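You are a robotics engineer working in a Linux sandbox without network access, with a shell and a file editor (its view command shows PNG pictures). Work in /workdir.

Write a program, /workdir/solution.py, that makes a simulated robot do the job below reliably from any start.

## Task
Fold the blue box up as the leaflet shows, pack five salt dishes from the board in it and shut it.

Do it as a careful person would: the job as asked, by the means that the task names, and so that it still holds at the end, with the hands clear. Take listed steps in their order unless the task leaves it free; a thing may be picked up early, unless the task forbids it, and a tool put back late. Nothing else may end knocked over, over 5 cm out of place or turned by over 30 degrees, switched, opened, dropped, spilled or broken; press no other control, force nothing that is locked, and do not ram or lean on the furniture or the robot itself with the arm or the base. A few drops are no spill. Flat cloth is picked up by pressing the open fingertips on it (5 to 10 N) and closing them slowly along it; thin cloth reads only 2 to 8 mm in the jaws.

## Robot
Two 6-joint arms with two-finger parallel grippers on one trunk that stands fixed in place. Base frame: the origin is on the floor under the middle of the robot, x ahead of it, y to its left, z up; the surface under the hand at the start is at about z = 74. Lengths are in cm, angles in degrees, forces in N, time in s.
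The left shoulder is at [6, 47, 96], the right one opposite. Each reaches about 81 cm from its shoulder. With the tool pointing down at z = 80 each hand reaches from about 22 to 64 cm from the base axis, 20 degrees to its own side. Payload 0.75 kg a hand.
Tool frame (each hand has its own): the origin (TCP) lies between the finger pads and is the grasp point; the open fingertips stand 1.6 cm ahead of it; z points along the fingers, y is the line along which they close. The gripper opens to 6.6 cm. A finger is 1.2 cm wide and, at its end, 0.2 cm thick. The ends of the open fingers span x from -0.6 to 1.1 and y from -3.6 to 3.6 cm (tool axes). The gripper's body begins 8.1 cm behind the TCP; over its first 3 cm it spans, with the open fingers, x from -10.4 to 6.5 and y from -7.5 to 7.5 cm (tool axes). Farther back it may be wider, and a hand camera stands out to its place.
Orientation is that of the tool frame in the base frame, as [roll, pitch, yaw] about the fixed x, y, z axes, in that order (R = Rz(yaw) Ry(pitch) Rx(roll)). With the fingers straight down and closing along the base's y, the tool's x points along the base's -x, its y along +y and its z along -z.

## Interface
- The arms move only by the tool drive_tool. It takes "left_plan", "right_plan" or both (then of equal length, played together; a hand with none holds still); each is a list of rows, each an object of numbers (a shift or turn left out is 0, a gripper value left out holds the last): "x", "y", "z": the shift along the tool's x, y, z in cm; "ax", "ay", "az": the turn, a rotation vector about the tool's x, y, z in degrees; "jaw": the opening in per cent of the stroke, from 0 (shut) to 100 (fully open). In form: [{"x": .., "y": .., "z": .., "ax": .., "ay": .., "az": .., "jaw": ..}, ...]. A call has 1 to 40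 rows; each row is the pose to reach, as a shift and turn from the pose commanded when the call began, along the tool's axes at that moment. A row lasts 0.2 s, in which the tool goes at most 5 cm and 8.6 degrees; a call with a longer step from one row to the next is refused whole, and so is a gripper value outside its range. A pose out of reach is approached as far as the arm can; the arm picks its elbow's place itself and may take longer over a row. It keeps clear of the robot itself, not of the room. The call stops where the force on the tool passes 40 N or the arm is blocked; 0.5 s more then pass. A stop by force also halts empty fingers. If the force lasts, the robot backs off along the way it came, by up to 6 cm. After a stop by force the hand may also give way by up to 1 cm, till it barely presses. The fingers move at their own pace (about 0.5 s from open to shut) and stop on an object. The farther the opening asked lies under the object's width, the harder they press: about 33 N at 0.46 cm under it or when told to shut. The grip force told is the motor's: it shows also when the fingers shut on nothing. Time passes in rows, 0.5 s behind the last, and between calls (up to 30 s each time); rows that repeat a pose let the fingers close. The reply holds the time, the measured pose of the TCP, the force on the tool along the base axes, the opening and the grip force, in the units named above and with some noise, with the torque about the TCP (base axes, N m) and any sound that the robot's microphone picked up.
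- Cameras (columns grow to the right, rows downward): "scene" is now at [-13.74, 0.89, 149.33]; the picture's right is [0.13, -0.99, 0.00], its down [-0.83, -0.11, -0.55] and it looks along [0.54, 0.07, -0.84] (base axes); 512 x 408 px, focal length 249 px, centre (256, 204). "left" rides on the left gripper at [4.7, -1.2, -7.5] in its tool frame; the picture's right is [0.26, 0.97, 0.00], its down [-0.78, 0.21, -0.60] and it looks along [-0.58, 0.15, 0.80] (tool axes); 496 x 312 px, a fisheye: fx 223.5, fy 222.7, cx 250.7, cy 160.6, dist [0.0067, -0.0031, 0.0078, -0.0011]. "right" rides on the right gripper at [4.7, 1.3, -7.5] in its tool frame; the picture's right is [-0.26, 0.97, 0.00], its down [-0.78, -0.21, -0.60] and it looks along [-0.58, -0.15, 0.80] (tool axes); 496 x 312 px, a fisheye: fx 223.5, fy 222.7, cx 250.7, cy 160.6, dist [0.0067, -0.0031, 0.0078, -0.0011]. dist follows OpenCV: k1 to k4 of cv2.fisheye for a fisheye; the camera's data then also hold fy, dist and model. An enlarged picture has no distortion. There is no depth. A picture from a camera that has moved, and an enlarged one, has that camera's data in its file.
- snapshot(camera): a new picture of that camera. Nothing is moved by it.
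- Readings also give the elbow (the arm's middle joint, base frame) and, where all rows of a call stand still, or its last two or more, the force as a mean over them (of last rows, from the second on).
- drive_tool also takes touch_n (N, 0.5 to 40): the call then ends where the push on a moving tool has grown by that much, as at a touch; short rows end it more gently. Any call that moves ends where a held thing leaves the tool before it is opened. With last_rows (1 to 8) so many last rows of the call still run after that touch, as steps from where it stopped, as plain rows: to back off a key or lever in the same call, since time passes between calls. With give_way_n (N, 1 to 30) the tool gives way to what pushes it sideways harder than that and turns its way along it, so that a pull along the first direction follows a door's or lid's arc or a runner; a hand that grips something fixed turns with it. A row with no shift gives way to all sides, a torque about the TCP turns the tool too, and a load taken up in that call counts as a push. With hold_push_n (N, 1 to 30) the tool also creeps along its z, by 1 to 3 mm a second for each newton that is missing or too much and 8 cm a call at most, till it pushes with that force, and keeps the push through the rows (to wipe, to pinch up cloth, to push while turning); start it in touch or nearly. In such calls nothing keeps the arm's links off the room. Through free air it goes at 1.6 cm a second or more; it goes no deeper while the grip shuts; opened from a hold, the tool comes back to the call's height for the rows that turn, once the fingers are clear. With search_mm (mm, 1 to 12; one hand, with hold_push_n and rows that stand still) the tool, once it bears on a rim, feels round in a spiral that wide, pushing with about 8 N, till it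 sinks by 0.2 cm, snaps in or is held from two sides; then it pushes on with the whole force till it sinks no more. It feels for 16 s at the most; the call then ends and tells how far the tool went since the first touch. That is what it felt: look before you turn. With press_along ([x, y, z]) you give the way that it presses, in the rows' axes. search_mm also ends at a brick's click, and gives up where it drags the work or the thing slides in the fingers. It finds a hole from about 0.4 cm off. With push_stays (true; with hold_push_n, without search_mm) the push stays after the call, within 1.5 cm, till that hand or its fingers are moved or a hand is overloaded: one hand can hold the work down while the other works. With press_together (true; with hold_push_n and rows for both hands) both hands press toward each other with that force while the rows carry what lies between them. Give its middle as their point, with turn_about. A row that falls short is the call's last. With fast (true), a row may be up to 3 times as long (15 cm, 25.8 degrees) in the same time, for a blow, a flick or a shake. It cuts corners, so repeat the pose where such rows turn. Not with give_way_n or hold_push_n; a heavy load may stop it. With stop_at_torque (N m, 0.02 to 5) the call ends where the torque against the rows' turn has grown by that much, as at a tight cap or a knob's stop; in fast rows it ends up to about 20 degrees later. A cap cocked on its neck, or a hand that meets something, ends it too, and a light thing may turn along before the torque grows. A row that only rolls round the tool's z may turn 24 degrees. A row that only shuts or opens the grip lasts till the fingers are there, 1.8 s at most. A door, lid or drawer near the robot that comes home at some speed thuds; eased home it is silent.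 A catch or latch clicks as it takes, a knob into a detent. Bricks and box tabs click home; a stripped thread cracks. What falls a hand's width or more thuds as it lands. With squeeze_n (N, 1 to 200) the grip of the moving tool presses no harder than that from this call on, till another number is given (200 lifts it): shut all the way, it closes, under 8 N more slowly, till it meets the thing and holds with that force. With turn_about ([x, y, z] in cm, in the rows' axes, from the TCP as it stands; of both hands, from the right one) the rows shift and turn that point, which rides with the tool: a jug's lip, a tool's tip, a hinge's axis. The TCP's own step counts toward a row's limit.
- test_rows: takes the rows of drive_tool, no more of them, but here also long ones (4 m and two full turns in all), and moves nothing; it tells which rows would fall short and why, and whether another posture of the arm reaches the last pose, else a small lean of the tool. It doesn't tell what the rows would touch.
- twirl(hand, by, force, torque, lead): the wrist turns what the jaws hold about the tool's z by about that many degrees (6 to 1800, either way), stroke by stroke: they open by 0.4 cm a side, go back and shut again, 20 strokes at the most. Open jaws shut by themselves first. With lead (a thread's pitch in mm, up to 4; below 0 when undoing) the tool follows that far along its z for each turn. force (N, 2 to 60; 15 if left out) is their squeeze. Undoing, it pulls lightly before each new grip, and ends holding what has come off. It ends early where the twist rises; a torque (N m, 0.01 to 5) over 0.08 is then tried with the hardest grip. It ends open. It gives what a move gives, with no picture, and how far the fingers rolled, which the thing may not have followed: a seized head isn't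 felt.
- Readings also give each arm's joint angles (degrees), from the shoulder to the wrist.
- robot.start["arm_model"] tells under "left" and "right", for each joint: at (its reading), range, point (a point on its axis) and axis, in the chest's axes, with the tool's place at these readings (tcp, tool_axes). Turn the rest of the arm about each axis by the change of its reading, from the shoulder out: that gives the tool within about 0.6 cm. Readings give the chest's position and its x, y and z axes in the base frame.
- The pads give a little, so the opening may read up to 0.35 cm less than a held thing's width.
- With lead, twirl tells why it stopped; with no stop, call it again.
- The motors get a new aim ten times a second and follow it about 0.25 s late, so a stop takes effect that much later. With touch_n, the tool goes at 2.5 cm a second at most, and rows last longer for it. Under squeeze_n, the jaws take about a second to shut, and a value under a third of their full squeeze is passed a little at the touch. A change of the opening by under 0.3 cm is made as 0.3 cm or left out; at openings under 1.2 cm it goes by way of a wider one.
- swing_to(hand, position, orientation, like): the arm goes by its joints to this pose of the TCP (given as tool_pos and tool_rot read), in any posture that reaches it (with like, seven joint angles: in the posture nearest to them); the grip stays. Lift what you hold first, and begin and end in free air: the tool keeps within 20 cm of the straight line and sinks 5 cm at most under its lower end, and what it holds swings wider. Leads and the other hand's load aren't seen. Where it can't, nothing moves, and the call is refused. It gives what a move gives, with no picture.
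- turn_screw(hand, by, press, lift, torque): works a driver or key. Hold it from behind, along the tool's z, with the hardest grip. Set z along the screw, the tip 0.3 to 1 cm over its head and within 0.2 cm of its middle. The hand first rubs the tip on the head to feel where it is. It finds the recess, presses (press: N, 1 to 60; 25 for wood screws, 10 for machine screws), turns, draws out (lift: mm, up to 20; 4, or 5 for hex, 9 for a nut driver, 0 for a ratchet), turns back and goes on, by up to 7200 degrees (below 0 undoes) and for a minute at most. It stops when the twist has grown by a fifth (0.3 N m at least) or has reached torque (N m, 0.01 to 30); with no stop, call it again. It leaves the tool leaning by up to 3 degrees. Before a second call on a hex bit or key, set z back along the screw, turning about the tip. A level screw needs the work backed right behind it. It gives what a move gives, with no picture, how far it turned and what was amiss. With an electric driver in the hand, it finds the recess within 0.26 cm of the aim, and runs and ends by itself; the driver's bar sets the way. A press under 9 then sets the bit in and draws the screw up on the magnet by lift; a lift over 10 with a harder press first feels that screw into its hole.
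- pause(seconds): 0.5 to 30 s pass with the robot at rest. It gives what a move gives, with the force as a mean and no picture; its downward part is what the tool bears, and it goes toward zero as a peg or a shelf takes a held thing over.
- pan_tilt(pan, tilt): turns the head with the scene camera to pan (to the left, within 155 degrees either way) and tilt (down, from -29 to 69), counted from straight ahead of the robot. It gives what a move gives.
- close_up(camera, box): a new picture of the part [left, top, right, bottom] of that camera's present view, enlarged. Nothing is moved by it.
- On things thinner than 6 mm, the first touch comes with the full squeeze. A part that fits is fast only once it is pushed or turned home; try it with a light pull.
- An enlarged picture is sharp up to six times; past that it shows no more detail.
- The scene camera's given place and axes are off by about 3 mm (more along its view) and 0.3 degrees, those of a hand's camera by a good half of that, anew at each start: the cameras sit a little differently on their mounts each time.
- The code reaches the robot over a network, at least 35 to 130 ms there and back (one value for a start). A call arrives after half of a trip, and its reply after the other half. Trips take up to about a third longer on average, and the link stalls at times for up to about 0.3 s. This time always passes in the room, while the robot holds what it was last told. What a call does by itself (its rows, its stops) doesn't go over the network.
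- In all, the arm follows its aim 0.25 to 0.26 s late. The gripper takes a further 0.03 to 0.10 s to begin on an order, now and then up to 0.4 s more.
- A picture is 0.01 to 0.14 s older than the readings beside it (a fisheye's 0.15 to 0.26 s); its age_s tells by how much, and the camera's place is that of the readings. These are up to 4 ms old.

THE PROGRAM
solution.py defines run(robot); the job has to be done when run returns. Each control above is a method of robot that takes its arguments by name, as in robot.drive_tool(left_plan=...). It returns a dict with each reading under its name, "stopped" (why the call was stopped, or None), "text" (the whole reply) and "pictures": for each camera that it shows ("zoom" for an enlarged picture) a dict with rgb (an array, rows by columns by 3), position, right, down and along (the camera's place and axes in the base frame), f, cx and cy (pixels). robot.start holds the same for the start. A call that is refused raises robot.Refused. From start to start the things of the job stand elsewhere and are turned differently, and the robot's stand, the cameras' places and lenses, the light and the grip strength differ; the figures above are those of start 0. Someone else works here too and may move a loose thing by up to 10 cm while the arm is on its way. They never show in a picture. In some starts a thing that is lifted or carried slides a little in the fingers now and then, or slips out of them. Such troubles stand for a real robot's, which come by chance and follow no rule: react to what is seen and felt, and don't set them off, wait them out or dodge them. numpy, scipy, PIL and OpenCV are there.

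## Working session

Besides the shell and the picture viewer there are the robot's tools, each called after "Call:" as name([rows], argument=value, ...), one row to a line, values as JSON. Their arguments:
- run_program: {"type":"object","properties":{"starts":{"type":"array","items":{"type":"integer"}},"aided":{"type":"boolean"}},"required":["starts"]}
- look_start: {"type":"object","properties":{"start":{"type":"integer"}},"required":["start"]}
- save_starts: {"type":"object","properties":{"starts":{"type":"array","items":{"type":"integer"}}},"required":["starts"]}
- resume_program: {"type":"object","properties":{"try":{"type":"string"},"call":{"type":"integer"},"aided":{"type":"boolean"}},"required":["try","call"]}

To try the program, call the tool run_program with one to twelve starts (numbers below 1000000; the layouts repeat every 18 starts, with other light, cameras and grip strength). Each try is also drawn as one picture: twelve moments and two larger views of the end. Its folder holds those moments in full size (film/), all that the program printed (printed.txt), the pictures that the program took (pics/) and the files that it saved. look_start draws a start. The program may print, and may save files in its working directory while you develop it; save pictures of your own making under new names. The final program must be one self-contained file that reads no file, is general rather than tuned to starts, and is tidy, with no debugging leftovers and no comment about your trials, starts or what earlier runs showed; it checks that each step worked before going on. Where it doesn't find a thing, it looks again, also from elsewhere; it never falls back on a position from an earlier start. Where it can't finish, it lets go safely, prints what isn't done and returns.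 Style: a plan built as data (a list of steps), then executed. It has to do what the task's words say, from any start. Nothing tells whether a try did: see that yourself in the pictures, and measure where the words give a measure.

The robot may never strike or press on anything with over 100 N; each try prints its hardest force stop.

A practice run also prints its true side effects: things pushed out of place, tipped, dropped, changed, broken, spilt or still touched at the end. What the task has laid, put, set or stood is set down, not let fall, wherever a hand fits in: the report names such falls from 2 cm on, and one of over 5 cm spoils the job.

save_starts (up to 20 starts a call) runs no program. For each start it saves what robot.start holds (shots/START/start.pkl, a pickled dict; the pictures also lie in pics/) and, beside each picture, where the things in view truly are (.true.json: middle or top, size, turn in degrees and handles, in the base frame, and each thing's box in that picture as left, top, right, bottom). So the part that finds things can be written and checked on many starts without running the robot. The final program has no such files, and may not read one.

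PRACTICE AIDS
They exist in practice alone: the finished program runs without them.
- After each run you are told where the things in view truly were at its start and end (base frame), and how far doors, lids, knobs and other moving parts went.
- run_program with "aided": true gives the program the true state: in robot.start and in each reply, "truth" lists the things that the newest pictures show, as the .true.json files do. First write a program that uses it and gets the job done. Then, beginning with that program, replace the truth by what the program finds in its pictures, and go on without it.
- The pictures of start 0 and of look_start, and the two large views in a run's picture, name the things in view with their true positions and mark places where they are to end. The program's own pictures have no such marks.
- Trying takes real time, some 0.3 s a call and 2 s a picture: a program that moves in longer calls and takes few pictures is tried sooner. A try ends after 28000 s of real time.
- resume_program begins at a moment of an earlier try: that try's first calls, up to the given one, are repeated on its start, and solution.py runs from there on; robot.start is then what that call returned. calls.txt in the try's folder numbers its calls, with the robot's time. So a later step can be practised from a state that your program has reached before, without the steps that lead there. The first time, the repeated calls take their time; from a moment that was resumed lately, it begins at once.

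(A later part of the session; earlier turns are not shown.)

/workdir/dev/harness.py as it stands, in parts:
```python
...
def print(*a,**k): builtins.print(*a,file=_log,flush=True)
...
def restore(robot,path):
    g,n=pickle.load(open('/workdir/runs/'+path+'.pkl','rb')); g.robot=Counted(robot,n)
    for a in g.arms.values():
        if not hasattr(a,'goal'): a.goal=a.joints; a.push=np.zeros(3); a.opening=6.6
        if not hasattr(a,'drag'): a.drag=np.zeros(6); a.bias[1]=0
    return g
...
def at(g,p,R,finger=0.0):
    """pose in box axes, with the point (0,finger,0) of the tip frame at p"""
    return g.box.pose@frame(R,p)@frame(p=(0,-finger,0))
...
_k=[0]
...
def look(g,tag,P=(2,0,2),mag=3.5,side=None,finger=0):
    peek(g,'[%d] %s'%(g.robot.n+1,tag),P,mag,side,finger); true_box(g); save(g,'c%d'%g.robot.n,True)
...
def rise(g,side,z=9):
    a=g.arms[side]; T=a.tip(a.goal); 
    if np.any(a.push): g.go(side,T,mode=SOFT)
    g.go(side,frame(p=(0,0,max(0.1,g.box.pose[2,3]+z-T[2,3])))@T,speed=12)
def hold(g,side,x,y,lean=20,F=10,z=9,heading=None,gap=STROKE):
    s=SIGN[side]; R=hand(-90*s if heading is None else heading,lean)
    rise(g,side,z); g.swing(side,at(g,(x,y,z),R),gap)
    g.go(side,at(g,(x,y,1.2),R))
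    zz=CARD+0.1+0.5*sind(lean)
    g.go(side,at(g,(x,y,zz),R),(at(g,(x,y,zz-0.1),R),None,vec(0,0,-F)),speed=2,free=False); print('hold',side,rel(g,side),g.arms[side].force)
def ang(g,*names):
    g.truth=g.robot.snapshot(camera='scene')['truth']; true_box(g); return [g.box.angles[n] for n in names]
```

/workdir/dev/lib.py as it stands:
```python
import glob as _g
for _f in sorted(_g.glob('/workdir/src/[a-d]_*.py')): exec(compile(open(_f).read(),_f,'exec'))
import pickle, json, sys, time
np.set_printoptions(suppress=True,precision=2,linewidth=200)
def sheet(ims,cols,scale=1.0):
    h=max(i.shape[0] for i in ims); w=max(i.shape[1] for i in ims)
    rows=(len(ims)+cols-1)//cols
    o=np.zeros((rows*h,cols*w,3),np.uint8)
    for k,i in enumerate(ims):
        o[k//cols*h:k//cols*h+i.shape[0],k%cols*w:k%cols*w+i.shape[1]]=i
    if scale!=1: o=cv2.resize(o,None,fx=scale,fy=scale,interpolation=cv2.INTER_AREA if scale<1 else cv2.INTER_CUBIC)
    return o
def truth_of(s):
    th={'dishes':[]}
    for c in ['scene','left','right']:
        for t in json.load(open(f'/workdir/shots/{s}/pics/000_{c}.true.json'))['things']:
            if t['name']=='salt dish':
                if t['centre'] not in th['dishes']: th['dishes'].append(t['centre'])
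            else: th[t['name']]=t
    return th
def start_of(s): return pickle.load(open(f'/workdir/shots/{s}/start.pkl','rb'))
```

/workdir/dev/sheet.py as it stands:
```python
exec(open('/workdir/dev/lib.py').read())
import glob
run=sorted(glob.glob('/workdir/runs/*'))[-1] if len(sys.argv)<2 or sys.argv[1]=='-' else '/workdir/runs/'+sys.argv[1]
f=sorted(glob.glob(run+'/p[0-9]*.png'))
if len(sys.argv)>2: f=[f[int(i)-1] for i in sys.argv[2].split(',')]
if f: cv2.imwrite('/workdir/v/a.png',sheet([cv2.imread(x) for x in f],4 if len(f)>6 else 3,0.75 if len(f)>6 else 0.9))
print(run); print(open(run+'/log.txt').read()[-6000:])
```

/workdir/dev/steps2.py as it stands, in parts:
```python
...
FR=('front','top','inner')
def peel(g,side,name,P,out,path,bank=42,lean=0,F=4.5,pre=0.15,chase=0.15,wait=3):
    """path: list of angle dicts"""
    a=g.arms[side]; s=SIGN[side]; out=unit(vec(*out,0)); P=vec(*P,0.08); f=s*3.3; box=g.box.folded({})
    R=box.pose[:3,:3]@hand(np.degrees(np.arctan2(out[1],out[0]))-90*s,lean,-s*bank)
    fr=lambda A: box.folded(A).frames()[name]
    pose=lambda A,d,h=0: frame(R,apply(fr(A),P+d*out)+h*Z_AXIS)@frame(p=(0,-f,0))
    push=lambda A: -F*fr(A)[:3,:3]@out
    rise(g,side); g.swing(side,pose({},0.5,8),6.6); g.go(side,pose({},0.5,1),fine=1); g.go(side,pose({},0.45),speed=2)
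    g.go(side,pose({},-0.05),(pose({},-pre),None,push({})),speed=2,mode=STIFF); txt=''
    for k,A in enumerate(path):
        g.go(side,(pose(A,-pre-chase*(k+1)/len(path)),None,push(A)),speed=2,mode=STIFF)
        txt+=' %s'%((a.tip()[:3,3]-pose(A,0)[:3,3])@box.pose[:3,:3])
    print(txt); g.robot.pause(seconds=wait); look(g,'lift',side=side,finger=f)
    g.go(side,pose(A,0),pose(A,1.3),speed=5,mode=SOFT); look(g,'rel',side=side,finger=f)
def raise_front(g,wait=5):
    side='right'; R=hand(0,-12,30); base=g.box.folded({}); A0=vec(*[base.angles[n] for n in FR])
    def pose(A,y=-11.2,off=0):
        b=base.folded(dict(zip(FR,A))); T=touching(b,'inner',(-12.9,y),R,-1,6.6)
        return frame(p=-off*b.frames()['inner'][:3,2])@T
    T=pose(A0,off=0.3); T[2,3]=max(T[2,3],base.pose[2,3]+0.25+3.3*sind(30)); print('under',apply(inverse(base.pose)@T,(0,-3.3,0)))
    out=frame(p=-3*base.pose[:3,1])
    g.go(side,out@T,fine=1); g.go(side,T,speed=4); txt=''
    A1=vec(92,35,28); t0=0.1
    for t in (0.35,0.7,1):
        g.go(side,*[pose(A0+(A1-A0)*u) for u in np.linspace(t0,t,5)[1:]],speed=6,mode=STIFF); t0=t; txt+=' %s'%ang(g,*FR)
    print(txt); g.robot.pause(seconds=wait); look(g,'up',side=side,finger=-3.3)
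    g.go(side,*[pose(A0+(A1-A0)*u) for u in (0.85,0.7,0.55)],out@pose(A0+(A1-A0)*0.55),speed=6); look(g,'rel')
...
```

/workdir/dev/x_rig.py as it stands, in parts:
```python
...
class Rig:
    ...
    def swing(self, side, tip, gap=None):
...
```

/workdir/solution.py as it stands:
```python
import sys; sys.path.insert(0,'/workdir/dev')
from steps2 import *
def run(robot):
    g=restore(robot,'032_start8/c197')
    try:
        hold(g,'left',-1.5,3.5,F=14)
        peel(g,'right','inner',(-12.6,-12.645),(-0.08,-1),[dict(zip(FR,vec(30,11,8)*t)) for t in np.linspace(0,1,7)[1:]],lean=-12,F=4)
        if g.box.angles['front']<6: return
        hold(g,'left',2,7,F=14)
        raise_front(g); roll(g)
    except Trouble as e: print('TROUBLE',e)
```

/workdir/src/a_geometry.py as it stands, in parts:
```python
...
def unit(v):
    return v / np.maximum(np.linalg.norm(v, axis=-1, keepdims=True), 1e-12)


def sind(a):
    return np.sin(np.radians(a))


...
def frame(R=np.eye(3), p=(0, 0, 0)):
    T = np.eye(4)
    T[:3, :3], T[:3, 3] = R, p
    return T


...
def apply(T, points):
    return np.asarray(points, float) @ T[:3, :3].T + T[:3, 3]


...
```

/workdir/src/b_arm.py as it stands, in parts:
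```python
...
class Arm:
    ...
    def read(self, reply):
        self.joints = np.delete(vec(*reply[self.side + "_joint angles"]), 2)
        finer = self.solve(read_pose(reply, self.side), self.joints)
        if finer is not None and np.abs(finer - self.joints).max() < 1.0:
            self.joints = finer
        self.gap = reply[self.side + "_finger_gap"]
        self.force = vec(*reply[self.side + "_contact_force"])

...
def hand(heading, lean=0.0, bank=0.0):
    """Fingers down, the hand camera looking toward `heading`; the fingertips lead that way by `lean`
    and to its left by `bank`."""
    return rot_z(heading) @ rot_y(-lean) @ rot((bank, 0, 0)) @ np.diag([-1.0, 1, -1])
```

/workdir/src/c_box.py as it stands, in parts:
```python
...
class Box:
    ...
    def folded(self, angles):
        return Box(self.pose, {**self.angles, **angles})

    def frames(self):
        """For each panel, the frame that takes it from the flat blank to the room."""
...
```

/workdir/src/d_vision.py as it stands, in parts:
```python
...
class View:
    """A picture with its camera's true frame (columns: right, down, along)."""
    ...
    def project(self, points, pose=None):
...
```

```bash
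cd /workdir; python3 dev/sheet.py
```

```text
/workdir/runs/033_start8
hold left [-1.52  3.58  0.43] [ 14.2 -23.6  15.8]
NOTE stopped in row 3 (right hand): the force on the tool passed its limit at 40 N (the readings are from after the stop); the commanded pose is now the measured one []
 [-0.57  0.3  -0.21] [-0.32  0.48 -0.09] [-0.29  0.48  0.  ] [-0.37  0.53 -0.  ] [-0.33  0.54  0.1 ] [-0.35  0.6  -0.12]
[216] lift [35.5, -13.6, 74.1] 4.0 tilt 0 | rfe=84 lfe=81 ls=83 lbe=83 rs=80 [-11.66 -12.05   3.8 ] [ -3.7   0.2 -11.8] 6.59
[218] rel [35.5, -13.6, 74.1] 4.0 tilt 0 | rfe=84 lfe=81 ls=83 lbe=83 rs=80 [-11.16 -14.33   3.87] [ 11.    4.1 -11. ] 6.59
```

```bash
cd /workdir; python3 - <<'E'
s=open('dev/steps2.py').read()
a=s.index('def peel('); b=s.index('def raise_front')
s=s[:a]+'''def peel(g,side,name,P,out,path,bank=42,skew=0,F=4.5,pre=0.15,chase=0.15,wait=3):
    """path: list of angle dicts"""
    a=g.arms[side]; s=SIGN[side]; out=unit(vec(*out,0)); P=vec(*P,0.1)+0.5*abs(sind(skew))*out; f=s*3.3; box=g.box.folded({})
    R=box.pose[:3,:3]@hand(np.degrees(np.arctan2(out[1],out[0]))-90*s+skew,0,-s*bank)
    fr=lambda A: box.folded(A).frames()[name]
    pose=lambda A,d,h=0: frame(R,apply(fr(A),P+d*out)+h*Z_AXIS)@frame(p=(0,-f,0))
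    push=lambda A: -F*fr(A)[:3,:3]@out
    err=lambda A: (a.tip()[:3,3]-pose(A,0)[:3,3])@box.pose[:3,:3]
    rise(g,side); g.swing(side,pose({},0.5,8),6.6); g.go(side,pose({},0.4,0.7),fine=2)
    g.go(side,pose({},0.4,-0.25),speed=2,mode=SOFT); e=err({}); txt='land %s'%e; P[2]+=e[2]+0.02
    g.go(side,pose({},0.3),pose({},-0.05),speed=2,mode=SOFT); txt+=' edge %s'%err({})
    g.go(side,(pose({},-pre),None,push({})),speed=2,mode=SOFT); txt+=' push %s'%err({})
    for k,A in enumerate(path):
        g.go(side,(pose(A,-pre-chase*(k+1)/len(path)),None,push(A)),speed=2,mode=STIFF); txt+=' %s'%err(A)
    print(txt); g.robot.pause(seconds=wait); look(g,'lift',side=side,finger=f)
    g.go(side,pose(A,0),pose(A,1.3),speed=5,mode=SOFT); look(g,'rel',side=side,finger=f)
'''+s[b:]
s=s.replace("R=hand(0,-12,30)","R=hand(15,0,30)")
open('dev/steps2.py','w').write(s)
E
sed -i 's/lean=-12,F=4/skew=15,F=4/' solution.py
```

```text
(no output)
```

Call:
resume_program(try="032_start8", call=197, aided=true)

```text
start 8: the program ran to its end; ended at 306 s after 23 calls; force stops 0; side effects: gift box is still touched; picture: runs/034_start8/film.png
truly, at the start (base frame, cm): blue box middle [35.4, -13.8, 74.1], turned -86.0 degrees; salt dish middle [46.4, 22.6, 76.4], turned -100.0 degrees; blue box inside top [35.6, -13.8, 74.3], turned -86.0 degrees; salt dish middle [33.2, 17.3, 76.4], turned -100.0 degrees; salt dish middle [38.5, 24.0, 76.4], turned -100.0 degrees; salt dish middle [41.1, 15.8, 76.4], turned -100.0 degrees; salt dish middle [30.6, 25.5, 76.4], turned -100.0 degrees; board middle [37.8, 20.3, 74.6], turned -100.0 degrees; blue box left side middle [34.2, 1.3, 74.1], turned to 0.0 degrees (shut 90.0, open 0.0); blue box left back ear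 middle [42.3, 1.9, 74.1], turned to 0.0 degrees (shut 90.0, open 0.0); blue box left front ear middle [26.0, 0.6, 74.1], turned to 0.0 degrees (shut 90.0, open 0.0); blue box back wall middle [43.5, -13.1, 74.1], turned to -0.0 degrees (shut 90.0, open 0.0); blue box front wall middle [27.3, -14.4, 74.1], turned to -0.0 degrees (shut 90.0, open 0.0); blue box wall top middle [25.0, -14.6, 74.1], turned to -0.0 degrees (shut 90.0, open 0.0); blue box inner wall middle [22.8, -14.8, 74.1], turned to 0.0 degrees (shut 90.0, open 0.0); blue box left lid wing middle [50.3, 1.6, 74.1], turned to 0.0 degrees (shut 90.0, open 0.0)
truly, at the end (base frame, cm): blue box middle [35.6, -13.5, 74.1], turned -87.0 degrees; blue box inside top [35.7, -13.4, 74.3], turned -87.0 degrees; salt dish middle [33.2, 17.3, 76.4], turned -100.0 degrees; salt dish middle [38.5, 24.0, 76.4], turned -100.0 degrees; salt dish middle [41.1, 15.8, 76.4], turned -100.0 degrees; salt dish middle [30.6, 25.5, 76.4], turned -100.0 degrees; blue box right front ear middle [30.1, -24.9, 76.5], turned to 84.0 degrees (shut 90.0, open 0.0); blue box front wall middle [27.4, -13.9, 74.1], turned to 0.0 degrees (shut 90.0, open 0.0); blue box left front ear middle [28.7, -2.8, 76.4], turned to 81.1 degrees (shut 90.0, open 0.0); blue box left side middle [34.8, -0.1, 76.1], turned to 83.4 degrees (shut 90.0, open 0.0); blue box wall top middle [25.2, -14.0, 74.2], turned to -0.0 degrees (shut 90.0, open 0.0); blue box back wall middle [43.7, -13.0, 74.2], turned to 0.1 degrees (shut 90.0, open 0.0); blue box left back ear middle [41.0, -1.9, 76.3], turned to 82.7 degrees (shut 90.0, open 0.0); blue box inner wall middle [22.9, -14.2, 74.2], turned to 0.0 degrees (shut 90.0, open 0.0); blue box right side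 middle [36.3, -26.9, 76.1], turned to 80.5 degrees (shut 90.0, open 0.0); blue box right back ear middle [42.0, -24.4, 76.4], turned to 89.7 degrees (shut 90.0, open 0.0)
truly, parts that move: blue box left side turns from 90 (shut) to 0 (open) degrees: 0 at the start, 0 to 83.4 on the way, 83.4 at the end; blue box left back ear turns from 90 (shut) to 0 (open) degrees: 0 at the start, 0 to 82.7 on the way, 82.7 at the end; blue box left front ear turns from 90 (shut) to 0 (open) degrees: 0 at the start, 0 to 81.2 on the way, 81.1 at the end; blue box back wall turns from 90 (shut) to 0 (open) degrees: -0 at the start, -0 to 0.1 on the way, 0.1 at the end; blue box front wall turns from 90 (shut) to 0 (open) degrees: -0 at the start, -0 to -0 on the way, 0 at the end; blue box wall top turns from 90 (shut) to 0 (open) degrees: -0 at the start, -0 to -0 on the way, -0 at the end; blue box inner wall turns from 90 (shut) to 0 (open) degrees: 0 at the start, 0 to 0 on the way, 0 at the end; blue box left lid wing turns from 90 (shut) to 0 (open) degrees: 0 at the start, 0 to 0 on the way, 0 at the end
```

```bash
cd /workdir; python3 dev/sheet.py
```

```text
/workdir/runs/034_start8
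hold left [-1.52  3.46  0.43] [ 0.  -0.2 13.6]
land [ 0.08 -0.36 -0.03] edge [ 0.19 -0.02  0.02] push [-0.15  0.3   0.04] [-0.39  0.67  0.13] [-0.36  0.69  0.15] [-0.16  0.76  0.4 ] [-0.34  0.76  0.17] [-0.39  0.79  0.21] [-0.26  0.89  0.09]
[218] lift [35.6, -13.5, 74.1] 3.0 tilt 0 | rfe=84 lfe=81 ls=83 lbe=83 rs=80 [-11.56 -11.86   3.98] [ -2.7  -0.8 -11.8] 6.59
[220] rel [35.6, -13.5, 74.1] 3.0 tilt 0 | rfe=84 lfe=81 ls=83 lbe=83 rs=80 [-11.25 -14.35   3.96] [ 10.1   5.1 -12. ] 6.59
```

```bash
cd /workdir; grep -n "" runs/034_start8/calls.txt | sed -n '196,220p' | tr '\n' ';'; cat >> dev/steps2.py <<'E'
def near(g,side,f,tag,w=36):
    a=g.arms[side]; v=View(g.robot.start['pictures'][side] if side in g.robot.start.get('pictures',{}) else g.robot.snapshot(camera=side)['pictures'][side],a.eye(a.joints))
    u=v.project(apply(a.tip(),(0,f,0)))
    r=g.robot.close_up(camera=side,box=[int(u[0]-w),int(u[1]-w*0.63),int(u[0]+w),int(u[1]+w*0.63)]); g.truth=r.get('truth'); _k=sys.modules['harness']._k; _k[0]+=1
    im=r['pictures']['zoom']['rgb'][:,:,::-1].copy(); cv2.putText(im,tag,(5,20),0,0.6,(0,0,255),2); cv2.imwrite('p%02d.png'%_k[0],im)
E
cat > solution.py <<'E'
import sys; sys.path.insert(0,'/workdir/dev')
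from steps2 import *
def test(g,side,name,P,out,path,bank=42,skew=0,F=4,pre=0.15,chase=0.15,pics=True):
    a=g.arms[side]; s=SIGN[side]; out=unit(vec(*out,0)); P=vec(*P,0.1)+0.5*abs(sind(skew))*out; f=s*3.3; box=g.box.folded({})
    R=box.pose[:3,:3]@hand(np.degrees(np.arctan2(out[1],out[0]))-90*s+skew,0,-s*bank)
    fr=lambda A: box.folded(A).frames()[name]
    pose=lambda A,d,h=0: frame(R,apply(fr(A),P+d*out)+h*Z_AXIS)@frame(p=(0,-f,0))
    push=lambda A: -F*fr(A)[:3,:3]@out
    err=lambda A: (a.tip()[:3,3]-pose(A,0)[:3,3])@box.pose[:3,:3]
    rise(g,side); g.swing(side,pose({},0.5,8),6.6); g.go(side,pose({},0.4,0.7),fine=2)
    g.go(side,pose({},0.4,-0.25),speed=2,mode=SOFT); e=err({}); txt='land %s'%e; P[2]+=e[2]+0.02
    g.go(side,pose({},0.3),pose({},-0.05),speed=2,mode=SOFT); txt+=' edge %s'%err({}); pics and near(g,side,f,'edge')
    g.go(side,(pose({},-pre),None,push({})),speed=2,mode=SOFT); txt+=' push %s'%err({}); pics and near(g,side,f,'push')
    print(txt)
    for k,A in enumerate(path):
        g.go(side,(pose(A,-pre-chase*(k+1)/len(path)),None,push(A)),speed=0.5,mode=STIFF); print(err({}),ang(g,*FR),g.box.pose[:2,3]-box.pose[:2,3]); pics and k<4 and near(g,side,f,'%d'%k)
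    g.go(side,pose(A,0),pose(A,1.3),speed=5,mode=SOFT)
def run(robot):
    g=restore(robot,'032_start8/c197')
    hold(g,'left',-1.5,3.5,F=20); look(g,'held')
    path=[dict(zip(FR,vec(30,11,8)*t)) for t in (0.03,0.06,0.1,0.15,0.25,0.35)]
    test(g,'right','inner',(-12.6,-12.645),(-0.08,-1),path,skew=15)
    test(g,'right','front',(-9,-13.15),(0,-1),path,skew=0,pics=False)
E
```

```text
196:196 279.0 s drive_tool;197:197 279.0 s close_up;198:198 280.2 s drive_tool;199:199 281.6 s drive_tool;200:200 282.5 s drive_tool;201:201 283.9 s drive_tool;202:202 285.6 s drive_tool;203:203 286.4 s drive_tool;204:204 289.3 s drive_tool;205:205 290.7 s drive_tool;206:206 291.5 s drive_tool;207:207 292.3 s drive_tool;208:208 293.4 s drive_tool;209:209 294.4 s drive_tool;210:210 295.1 s drive_tool;211:211 296.3 s drive_tool;212:212 297.2 s drive_tool;213:213 298.2 s drive_tool;214:214 299.2 s drive_tool;215:215 300.1 s drive_tool;216:216 301.1 s drive_tool;217:217 304.6 s pause;218:218 304.7 s close_up;219:219 305.8 s drive_tool;220:220 305.9 s close_up;
```

Call:
resume_program(try="032_start8", call=197, aided=true)

```text
start 8: the program ran to its end; ended at 319 s after 59 calls; force stops 0; side effects: gift box is still touched; picture: runs/035_start8/film.png
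truly, at the start (base frame, cm): blue box middle [35.4, -13.8, 74.1], turned -86.0 degrees; salt dish middle [46.4, 22.6, 76.4], turned -100.0 degrees; blue box inside top [35.6, -13.8, 74.3], turned -86.0 degrees; salt dish middle [33.2, 17.3, 76.4], turned -100.0 degrees; salt dish middle [38.5, 24.0, 76.4], turned -100.0 degrees; salt dish middle [41.1, 15.8, 76.4], turned -100.0 degrees; salt dish middle [30.6, 25.5, 76.4], turned -100.0 degrees; board middle [37.8, 20.3, 74.6], turned -100.0 degrees; blue box left side middle [34.2, 1.3, 74.1], turned to 0.0 degrees (shut 90.0, open 0.0); blue box left back ear middle [42.3, 1.9, 74.1], turned to 0.0 degrees (shut 90.0, open 0.0); blue box left front ear middle [26.0, 0.6, 74.1], turned to 0.0 degrees (shut 90.0, open 0.0); blue box back wall middle [43.5, -13.1, 74.1], turned to -0.0 degrees (shut 90.0, open 0.0); blue box front wall middle [27.3, -14.4, 74.1], turned to -0.0 degrees (shut 90.0, open 0.0); blue box wall top middle [25.0, -14.6, 74.1], turned to -0.0 degrees (shut 90.0, open 0.0); blue box inner wall middle [22.8, -14.8, 74.1], turned to 0.0 degrees (shut 90.0, open 0.0); blue box left lid wing middle [50.3, 1.6, 74.1], turned to 0.0 degrees (shut 90.0, open 0.0)
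truly, at the end (base frame, cm): blue box middle [35.4, -13.2, 74.1], turned -87.0 degrees; blue box inside top [35.6, -13.2, 74.3], turned -87.0 degrees; salt dish middle [33.2, 17.3, 76.4], turned -100.0 degrees; salt dish middle [38.5, 24.0, 76.4], turned -100.0 degrees; salt dish middle [41.1, 15.8, 76.4], turned -100.0 degrees; salt dish middle [30.6, 25.5, 76.4], turned -100.0 degrees; blue box right front ear middle [29.9, -24.6, 76.5], turned to 84.1 degrees (shut 90.0, open 0.0); blue box front wall middle [27.3, -13.6, 74.2], turned to 0.6 degrees (shut 90.0, open 0.0); blue box left front ear middle [28.7, -2.6, 76.4], turned to 81.1 degrees (shut 90.0, open 0.0); blue box right side middle [36.1, -26.7, 76.1], turned to 80.5 degrees (shut 90.0, open 0.0); blue box left side middle [34.8, 0.1, 76.1], turned to 83.4 degrees (shut 90.0, open 0.0); blue box wall top middle [25.0, -13.7, 74.2], turned to -0.0 degrees (shut 90.0, open 0.0); blue box back wall middle [43.5, -12.9, 74.2], turned to 0.1 degrees (shut 90.0, open 0.0); blue box left back ear middle [41.0, -1.8, 76.3], turned to 82.7 degrees (shut 90.0, open 0.0); blue box inner wall middle [22.8, -13.9, 74.2], turned to 0.0 degrees (shut 90.0, open 0.0); blue box right back ear middle [41.8, -24.2, 76.4], turned to 89.7 degrees (shut 90.0, open 0.0)
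truly, parts that move: blue box left side turns from 90 (shut) to 0 (open) degrees: 0 at the start, 0 to 83.4 on the way, 83.4 at the end; blue box left back ear turns from 90 (shut) to 0 (open) degrees: 0 at the start, 0 to 82.7 on the way, 82.7 at the end; blue box left front ear turns from 90 (shut) to 0 (open) degrees: 0 at the start, 0 to 81.2 on the way, 81.1 at the end; blue box back wall turns from 90 (shut) to 0 (open) degrees: -0 at the start, -0 to 0.1 on the way, 0.1 at the end; blue box front wall turns from 90 (shut) to 0 (open) degrees: -0 at the start, -0 to 3.3 on the way, 0.6 at the end; blue box wall top turns from 90 (shut) to 0 (open) degrees: -0 at the start, -0 to -0 on the way, -0 at the end; blue box inner wall turns from 90 (shut) to 0 (open) degrees: 0 at the start, 0 to 0 on the way, 0 at the end; blue box left lid wing turns from 90 (shut) to 0 (open) degrees: 0 at the start, 0 to 0 on the way, 0 at the end
```

```bash
cd /workdir; python3 dev/sheet.py - 2,3,4,5,6,7
```

```text
/workdir/runs/035_start8
hold left [-1.55  3.48  0.42] [  7.2 -14.2  19.5]
[203] held [35.6, -13.7, 74.1] 4.0 tilt 0 | lfe=81 rbe=90 ls=83 lbe=83 rs=80
land [ 0.03 -0.37 -0.06] edge [ 0.16 -0.04  0.03] push [-0.21  0.26  0.07]
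[-0.23  0.31  0.04] [0.0, -0.0, 0.0] [-0.08  0.22]
[-0.39  0.35  0.1 ] [0.0, -0.0, 0.0] [-0.08  0.24]
[-0.33  0.58  0.51] [0.0, -0.0, 0.0] [-0.08  0.24]
[-0.1   0.74  0.87] [0.0, -0.0, 0.0] [-0.08  0.24]
[-0.43  0.93  1.29] [0.0, -0.0, 0.0] [-0.08  0.24]
[-0.32  0.93  1.73] [0.0, -0.0, 0.0] [-0.08  0.24]
land [-0.12 -0.55 -0.04] edge [ 0.1  -0.14  0.02] push [ 0.12 -0.02  0.02]
[0.1  0.02 0.01] [0.0, -0.0, 0.0] [-0.02  0.08]
[-0.02  0.06  0.01] [0.0, -0.0, 0.0] [-0.    0.12]
[0.04 0.09 0.02] [0.0, -0.0, 0.0] [-0.    0.12]
[-0.07  0.12  0.05] [0.0, -0.0, 0.0] [-0.02  0.16]
[-0.07  0.17  0.17] [0.8, -0.0, 0.0] [-0.02  0.18]
[-0.21  0.22  0.33] [3.3, -0.0, 0.0] [-0.1   0.22]
```

View /workdir/v/a.png

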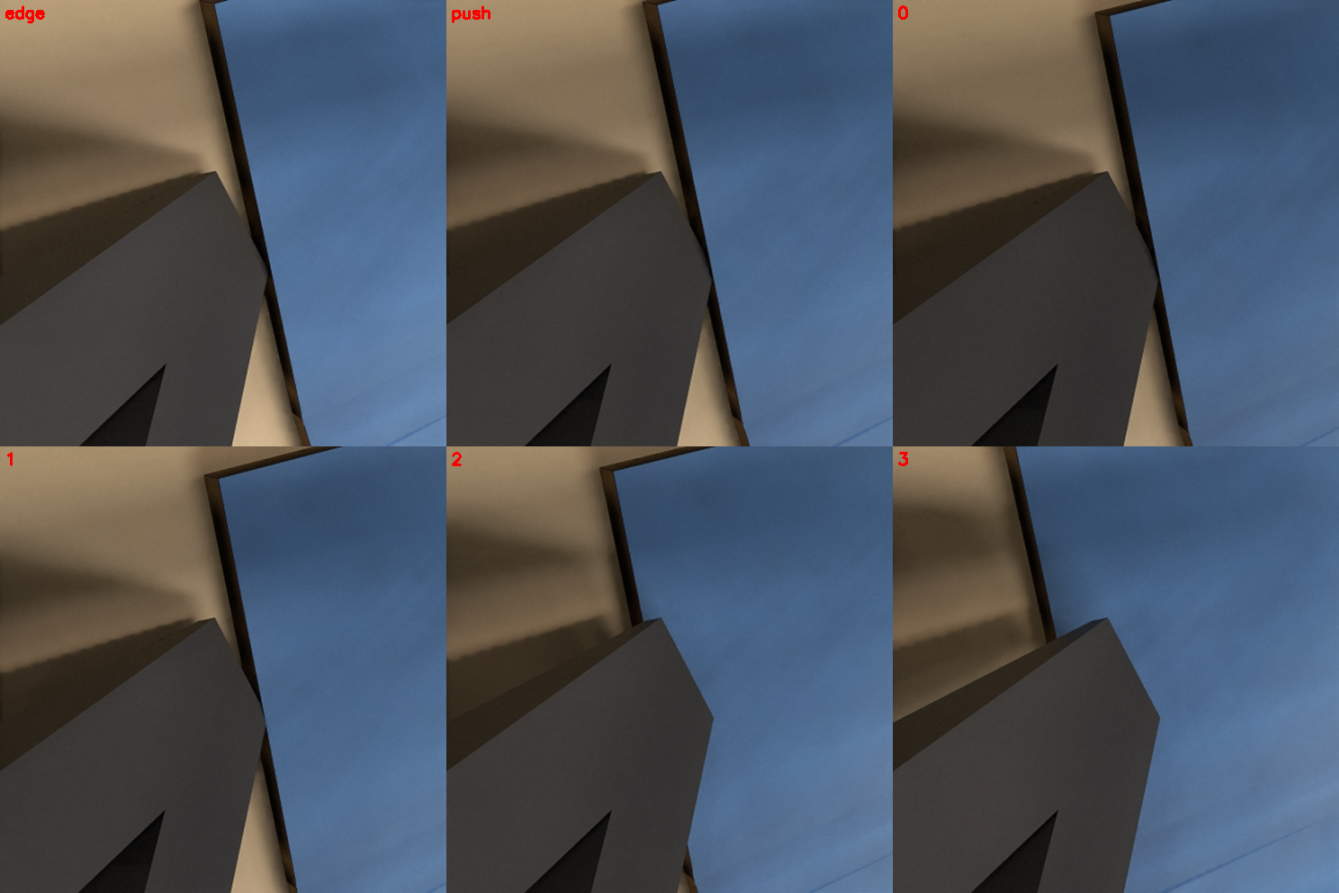

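```bash
cd /workdir; cat > solution.py <<'E'
import sys; sys.path.insert(0,'/workdir/dev')
from steps2 import *
def test(g,side,name,P,out,path,bank=42,F=4,pre=0.15,chase=0.15):
    a=g.arms[side]; s=SIGN[side]; out=unit(vec(*out,0)); P=vec(*P,0.1); f=s*3.3; box=g.box.folded(dict.fromkeys(FR,0))
    R=box.pose[:3,:3]@hand(np.degrees(np.arctan2(out[1],out[0]))-90*s,0,-s*bank)
    fr=lambda A: box.folded(A).frames()[name]
    pose=lambda A,d,h=0: frame(R,apply(fr(A),P+d*out)+h*Z_AXIS)@frame(p=(0,-f,0))
    push=lambda A: -F*fr(A)[:3,:3]@out
    err=lambda A: (a.tip()[:3,3]-pose(A,0)[:3,3])@box.pose[:3,:3]
    g.go(side,pose({},0.8,2)); g.go(side,pose({},0.4,0.7),fine=2)
    g.go(side,pose({},0.4,-0.25),speed=2,mode=SOFT); e=err({}); txt='%s b%d F%.0f land %.2f'%(name,bank,F,e[2]+0.1); P[2]+=e[2]+0.02
    g.go(side,pose({},0.3),pose({},-0.05),speed=2,mode=SOFT)
    g.go(side,(pose({},-pre),None,push({})),speed=2,mode=SOFT); txt+=' push %s'%err({})
    for k,A in enumerate(path):
        g.go(side,(pose(A,-pre-chase*(k+1)/len(path)),None,push(A)),speed=0.8,mode=STIFF)
    A=ang(g,*FR); print(txt,err({}),'card z %.2f'%(apply(g.box.frames()[name],P)[2]-apply(fr({}),P)[2]),g.box.pose[:2,3]-box.pose[:2,3])
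    A=path[-1]; g.go(side,pose(A,0),pose(A,1.3),speed=5,mode=SOFT)
def run(robot):
    g=restore(robot,'035_start8/c203')
    path=[dict(zip(FR,vec(30,11,8)*t)) for t in (0.1,0.2,0.3,0.4)]
    g.swing('right',at(g,(-10,-11,10),hand(0,0,30)))
    for bank in (12,20,28,36,44,52):
        test(g,'right','inner',(-11.6,-12.7),(0,-1),path,bank=bank)
        test(g,'right','front',(-9.3,-13.15),(0,-1),path,bank=bank)
E
```

```text
(no output)
```

Call:
resume_program(try="035_start8", call=203, aided=true)

```text
start 8: the program ran to its end; ended at 425 s after 154 calls; force stops 1, the hardest at 46 N; side effects: gift box is still touched; picture: runs/036_start8/film.png
truly, at the start (base frame, cm): blue box middle [35.4, -13.8, 74.1], turned -86.0 degrees; salt dish middle [46.4, 22.6, 76.4], turned -100.0 degrees; blue box inside top [35.6, -13.8, 74.3], turned -86.0 degrees; salt dish middle [33.2, 17.3, 76.4], turned -100.0 degrees; salt dish middle [38.5, 24.0, 76.4], turned -100.0 degrees; salt dish middle [41.1, 15.8, 76.4], turned -100.0 degrees; salt dish middle [30.6, 25.5, 76.4], turned -100.0 degrees; board middle [37.8, 20.3, 74.6], turned -100.0 degrees; blue box left side middle [34.2, 1.3, 74.1], turned to 0.0 degrees (shut 90.0, open 0.0); blue box left back ear middle [42.3, 1.9, 74.1], turned to 0.0 degrees (shut 90.0, open 0.0); blue box left front ear middle [26.0, 0.6, 74.1], turned to 0.0 degrees (shut 90.0, open 0.0); blue box back wall middle [43.5, -13.1, 74.1], turned to -0.0 degrees (shut 90.0, open 0.0); blue box front wall middle [27.3, -14.4, 74.1], turned to -0.0 degrees (shut 90.0, open 0.0); blue box wall top middle [25.0, -14.6, 74.1], turned to -0.0 degrees (shut 90.0, open 0.0); blue box inner wall middle [22.8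, -14.8, 74.1], turned to 0.0 degrees (shut 90.0, open 0.0); blue box left lid wing middle [50.3, 1.6, 74.1], turned to 0.0 degrees (shut 90.0, open 0.0)
truly, at the end (base frame, cm): blue box middle [34.7, -9.5, 74.1], turned -100.0 degrees; blue box inside top [34.9, -9.6, 74.3], turned -100.0 degrees; salt dish middle [33.2, 17.3, 76.4], turned -100.0 degrees; salt dish middle [38.5, 24.0, 76.4], turned -100.0 degrees; salt dish middle [41.1, 15.8, 76.4], turned -100.0 degrees; salt dish middle [30.6, 25.5, 76.4], turned -100.0 degrees; blue box right front ear middle [26.8, -19.4, 76.5], turned to 83.9 degrees (shut 90.0, open 0.0); blue box front wall middle [26.7, -8.1, 74.1], turned to 0.0 degrees (shut 90.0, open 0.0); blue box back wall middle [42.7, -11.0, 74.1], turned to 0.0 degrees (shut 90.0, open 0.0); blue box wall top middle [24.5, -7.7, 74.2], turned to 0.5 degrees (shut 90.0, open 0.0); blue box right side middle [32.4, -22.8, 76.1], turned to 80.4 degrees (shut 90.0, open 0.0); blue box inner wall middle [22.3, -7.3, 74.2], turned to 0.1 degrees (shut 90.0, open 0.0); blue box left front ear middle [30.6, 2.4, 76.4], turned to 81.0 degrees (shut 90.0, open 0.0); blue box right back ear middle [38.5, -21.7, 76.4], turned to 89.5 degrees (shut 90.0, open 0.0); blue box left back ear middle [42.7, 0.4, 76.3], turned to 82.5 degrees (shut 90.0, open 0.0); blue box left side middle [37.1, 3.6, 76.1], turned to 83.4 degrees (shut 90.0, open 0.0)
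truly, parts that move: blue box left side turns from 90 (shut) to 0 (open) degrees: 0 at the start, 0 to 83.4 on the way, 83.4 at the end; blue box left back ear turns from 90 (shut) to 0 (open) degrees: 0 at the start, 0 to 82.7 on the way, 82.5 at the end; blue box left front ear turns from 90 (shut) to 0 (open) degrees: 0 at the start, 0 to 81.2 on the way, 81 at the end; blue box back wall turns from 90 (shut) to 0 (open) degrees: -0 at the start, -0 to 0.1 on the way, 0 at the end; blue box front wall turns from 90 (shut) to 0 (open) degrees: -0 at the start, -0 to 14.6 on the way, 0 at the end; blue box wall top turns from 90 (shut) to 0 (open) degrees: -0 at the start, -0.1 to 1.7 on the way, 0.5 at the end; blue box inner wall turns from 90 (shut) to 0 (open) degrees: 0 at the start, 0 to 0.1 on the way, 0.1 at the end; blue box left lid wing turns from 90 (shut) to 0 (open) degrees: 0 at the start, 0 to 0 on the way, 0 at the end
```

```bash
cd /workdir; python3 dev/sheet.py
```

```text
/workdir/runs/036_start8
inner b12 F4 land -0.02 push [-0.02 -0.08 -0.07] [0.21 0.87 1.62] card z 0.03 [-0.02  0.26]
front b12 F4 land -0.03 push [-0.17 -0.11  0.01] [0.24 1.   1.25] card z 0.04 [-0.02  0.12]
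inner b20 F4 land -0.01 push [ 0.06 -0.16  0.  ] [-0.21  0.16  1.18] card z 1.43 [-0.14  0.14]
front b20 F4 land 0.01 push [ 0.11 -0.18 -0.03] [-0.23  0.96  1.1 ] card z 0.02 [-0.08  0.12]
NOTE stopped in row 1 (right hand): the force on the tool passed its limit at 46 N (the readings are from after the stop); the commanded pose is now the measured one []
inner b28 F4 land 0.01 push [-0.12 -0.23 -0.06] [-0.19  0.63  1.36] card z 0.07 [-0.02  0.2 ]
front b28 F4 land 0.04 push [-0.39  0.67  0.02] [-0.18  0.87  0.89] card z 0.02 [0.   0.68]
inner b36 F4 land 0.06 push [-0.31  0.75  0.23] [-0.22  0.86  1.55] card z 0.02 [-0.14  0.64]
front b36 F4 land 0.07 push [-0.28  0.63  0.12] [-0.34  0.78  0.88] card z 0.00 [-0.18  0.74]
inner b44 F4 land 0.06 push [-0.27  0.47  0.12] [-0.15  0.61  1.55] card z 0.01 [-0.12  0.58]
front b44 F4 land 0.09 push [-0.27  0.57  0.11] [-0.4   0.58  0.83] card z 0.00 [-0.18  0.66]
NOTE None ["right hand out of reach, approached as far as the arm can: row 2 (row 2: the arm would meet the robot's body; short by 0.9 cm and 2.0 degrees)"]
NOTE None ["right hand out of reach, approached as far as the arm can: row 1 (row 1: the arm would meet the robot's body; short by 0.8 cm and 1.0 degrees)"]
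NOTE None ["right hand out of reach, approached as far as the arm can: row 1 (row 1: the arm would meet the robot's body; short by 0.4 cm and 0.0 degrees)"]
NOTE None ["right hand out of reach, approached as far as the arm can: row 2 (row 2: the arm would meet the robot's body; short by 0.9 cm and 0.0 degrees)"]
NOTE None ["right hand out of reach, approached as far as the arm can: row 1 (row 1: the arm would meet the robot's body; short by 0.8 cm and 1.0 degrees)"]
inner b52 F4 land 0.46 push [ 0.52 -1.02 -0.18] [ 0.24 -1.02  0.67] card z 0.01 [0. 0.]
NOTE None ["right hand out of reach, approached as far as the arm can: row 1 (row 1: the arm would meet the robot's body; short by 0.4 cm and 0.0 degrees)"]
NOTE None ["right hand out of reach, approached as far as the arm can: row 1 (row 1: the arm would meet the robot's body; short by 0.5 cm and 0.0 degrees)"]
front b52 F4 land -0.00 push [-0.64 -0.7   0.01] [-0.57 -0.48  0.07] card z 0.00 [0. 0.]
```

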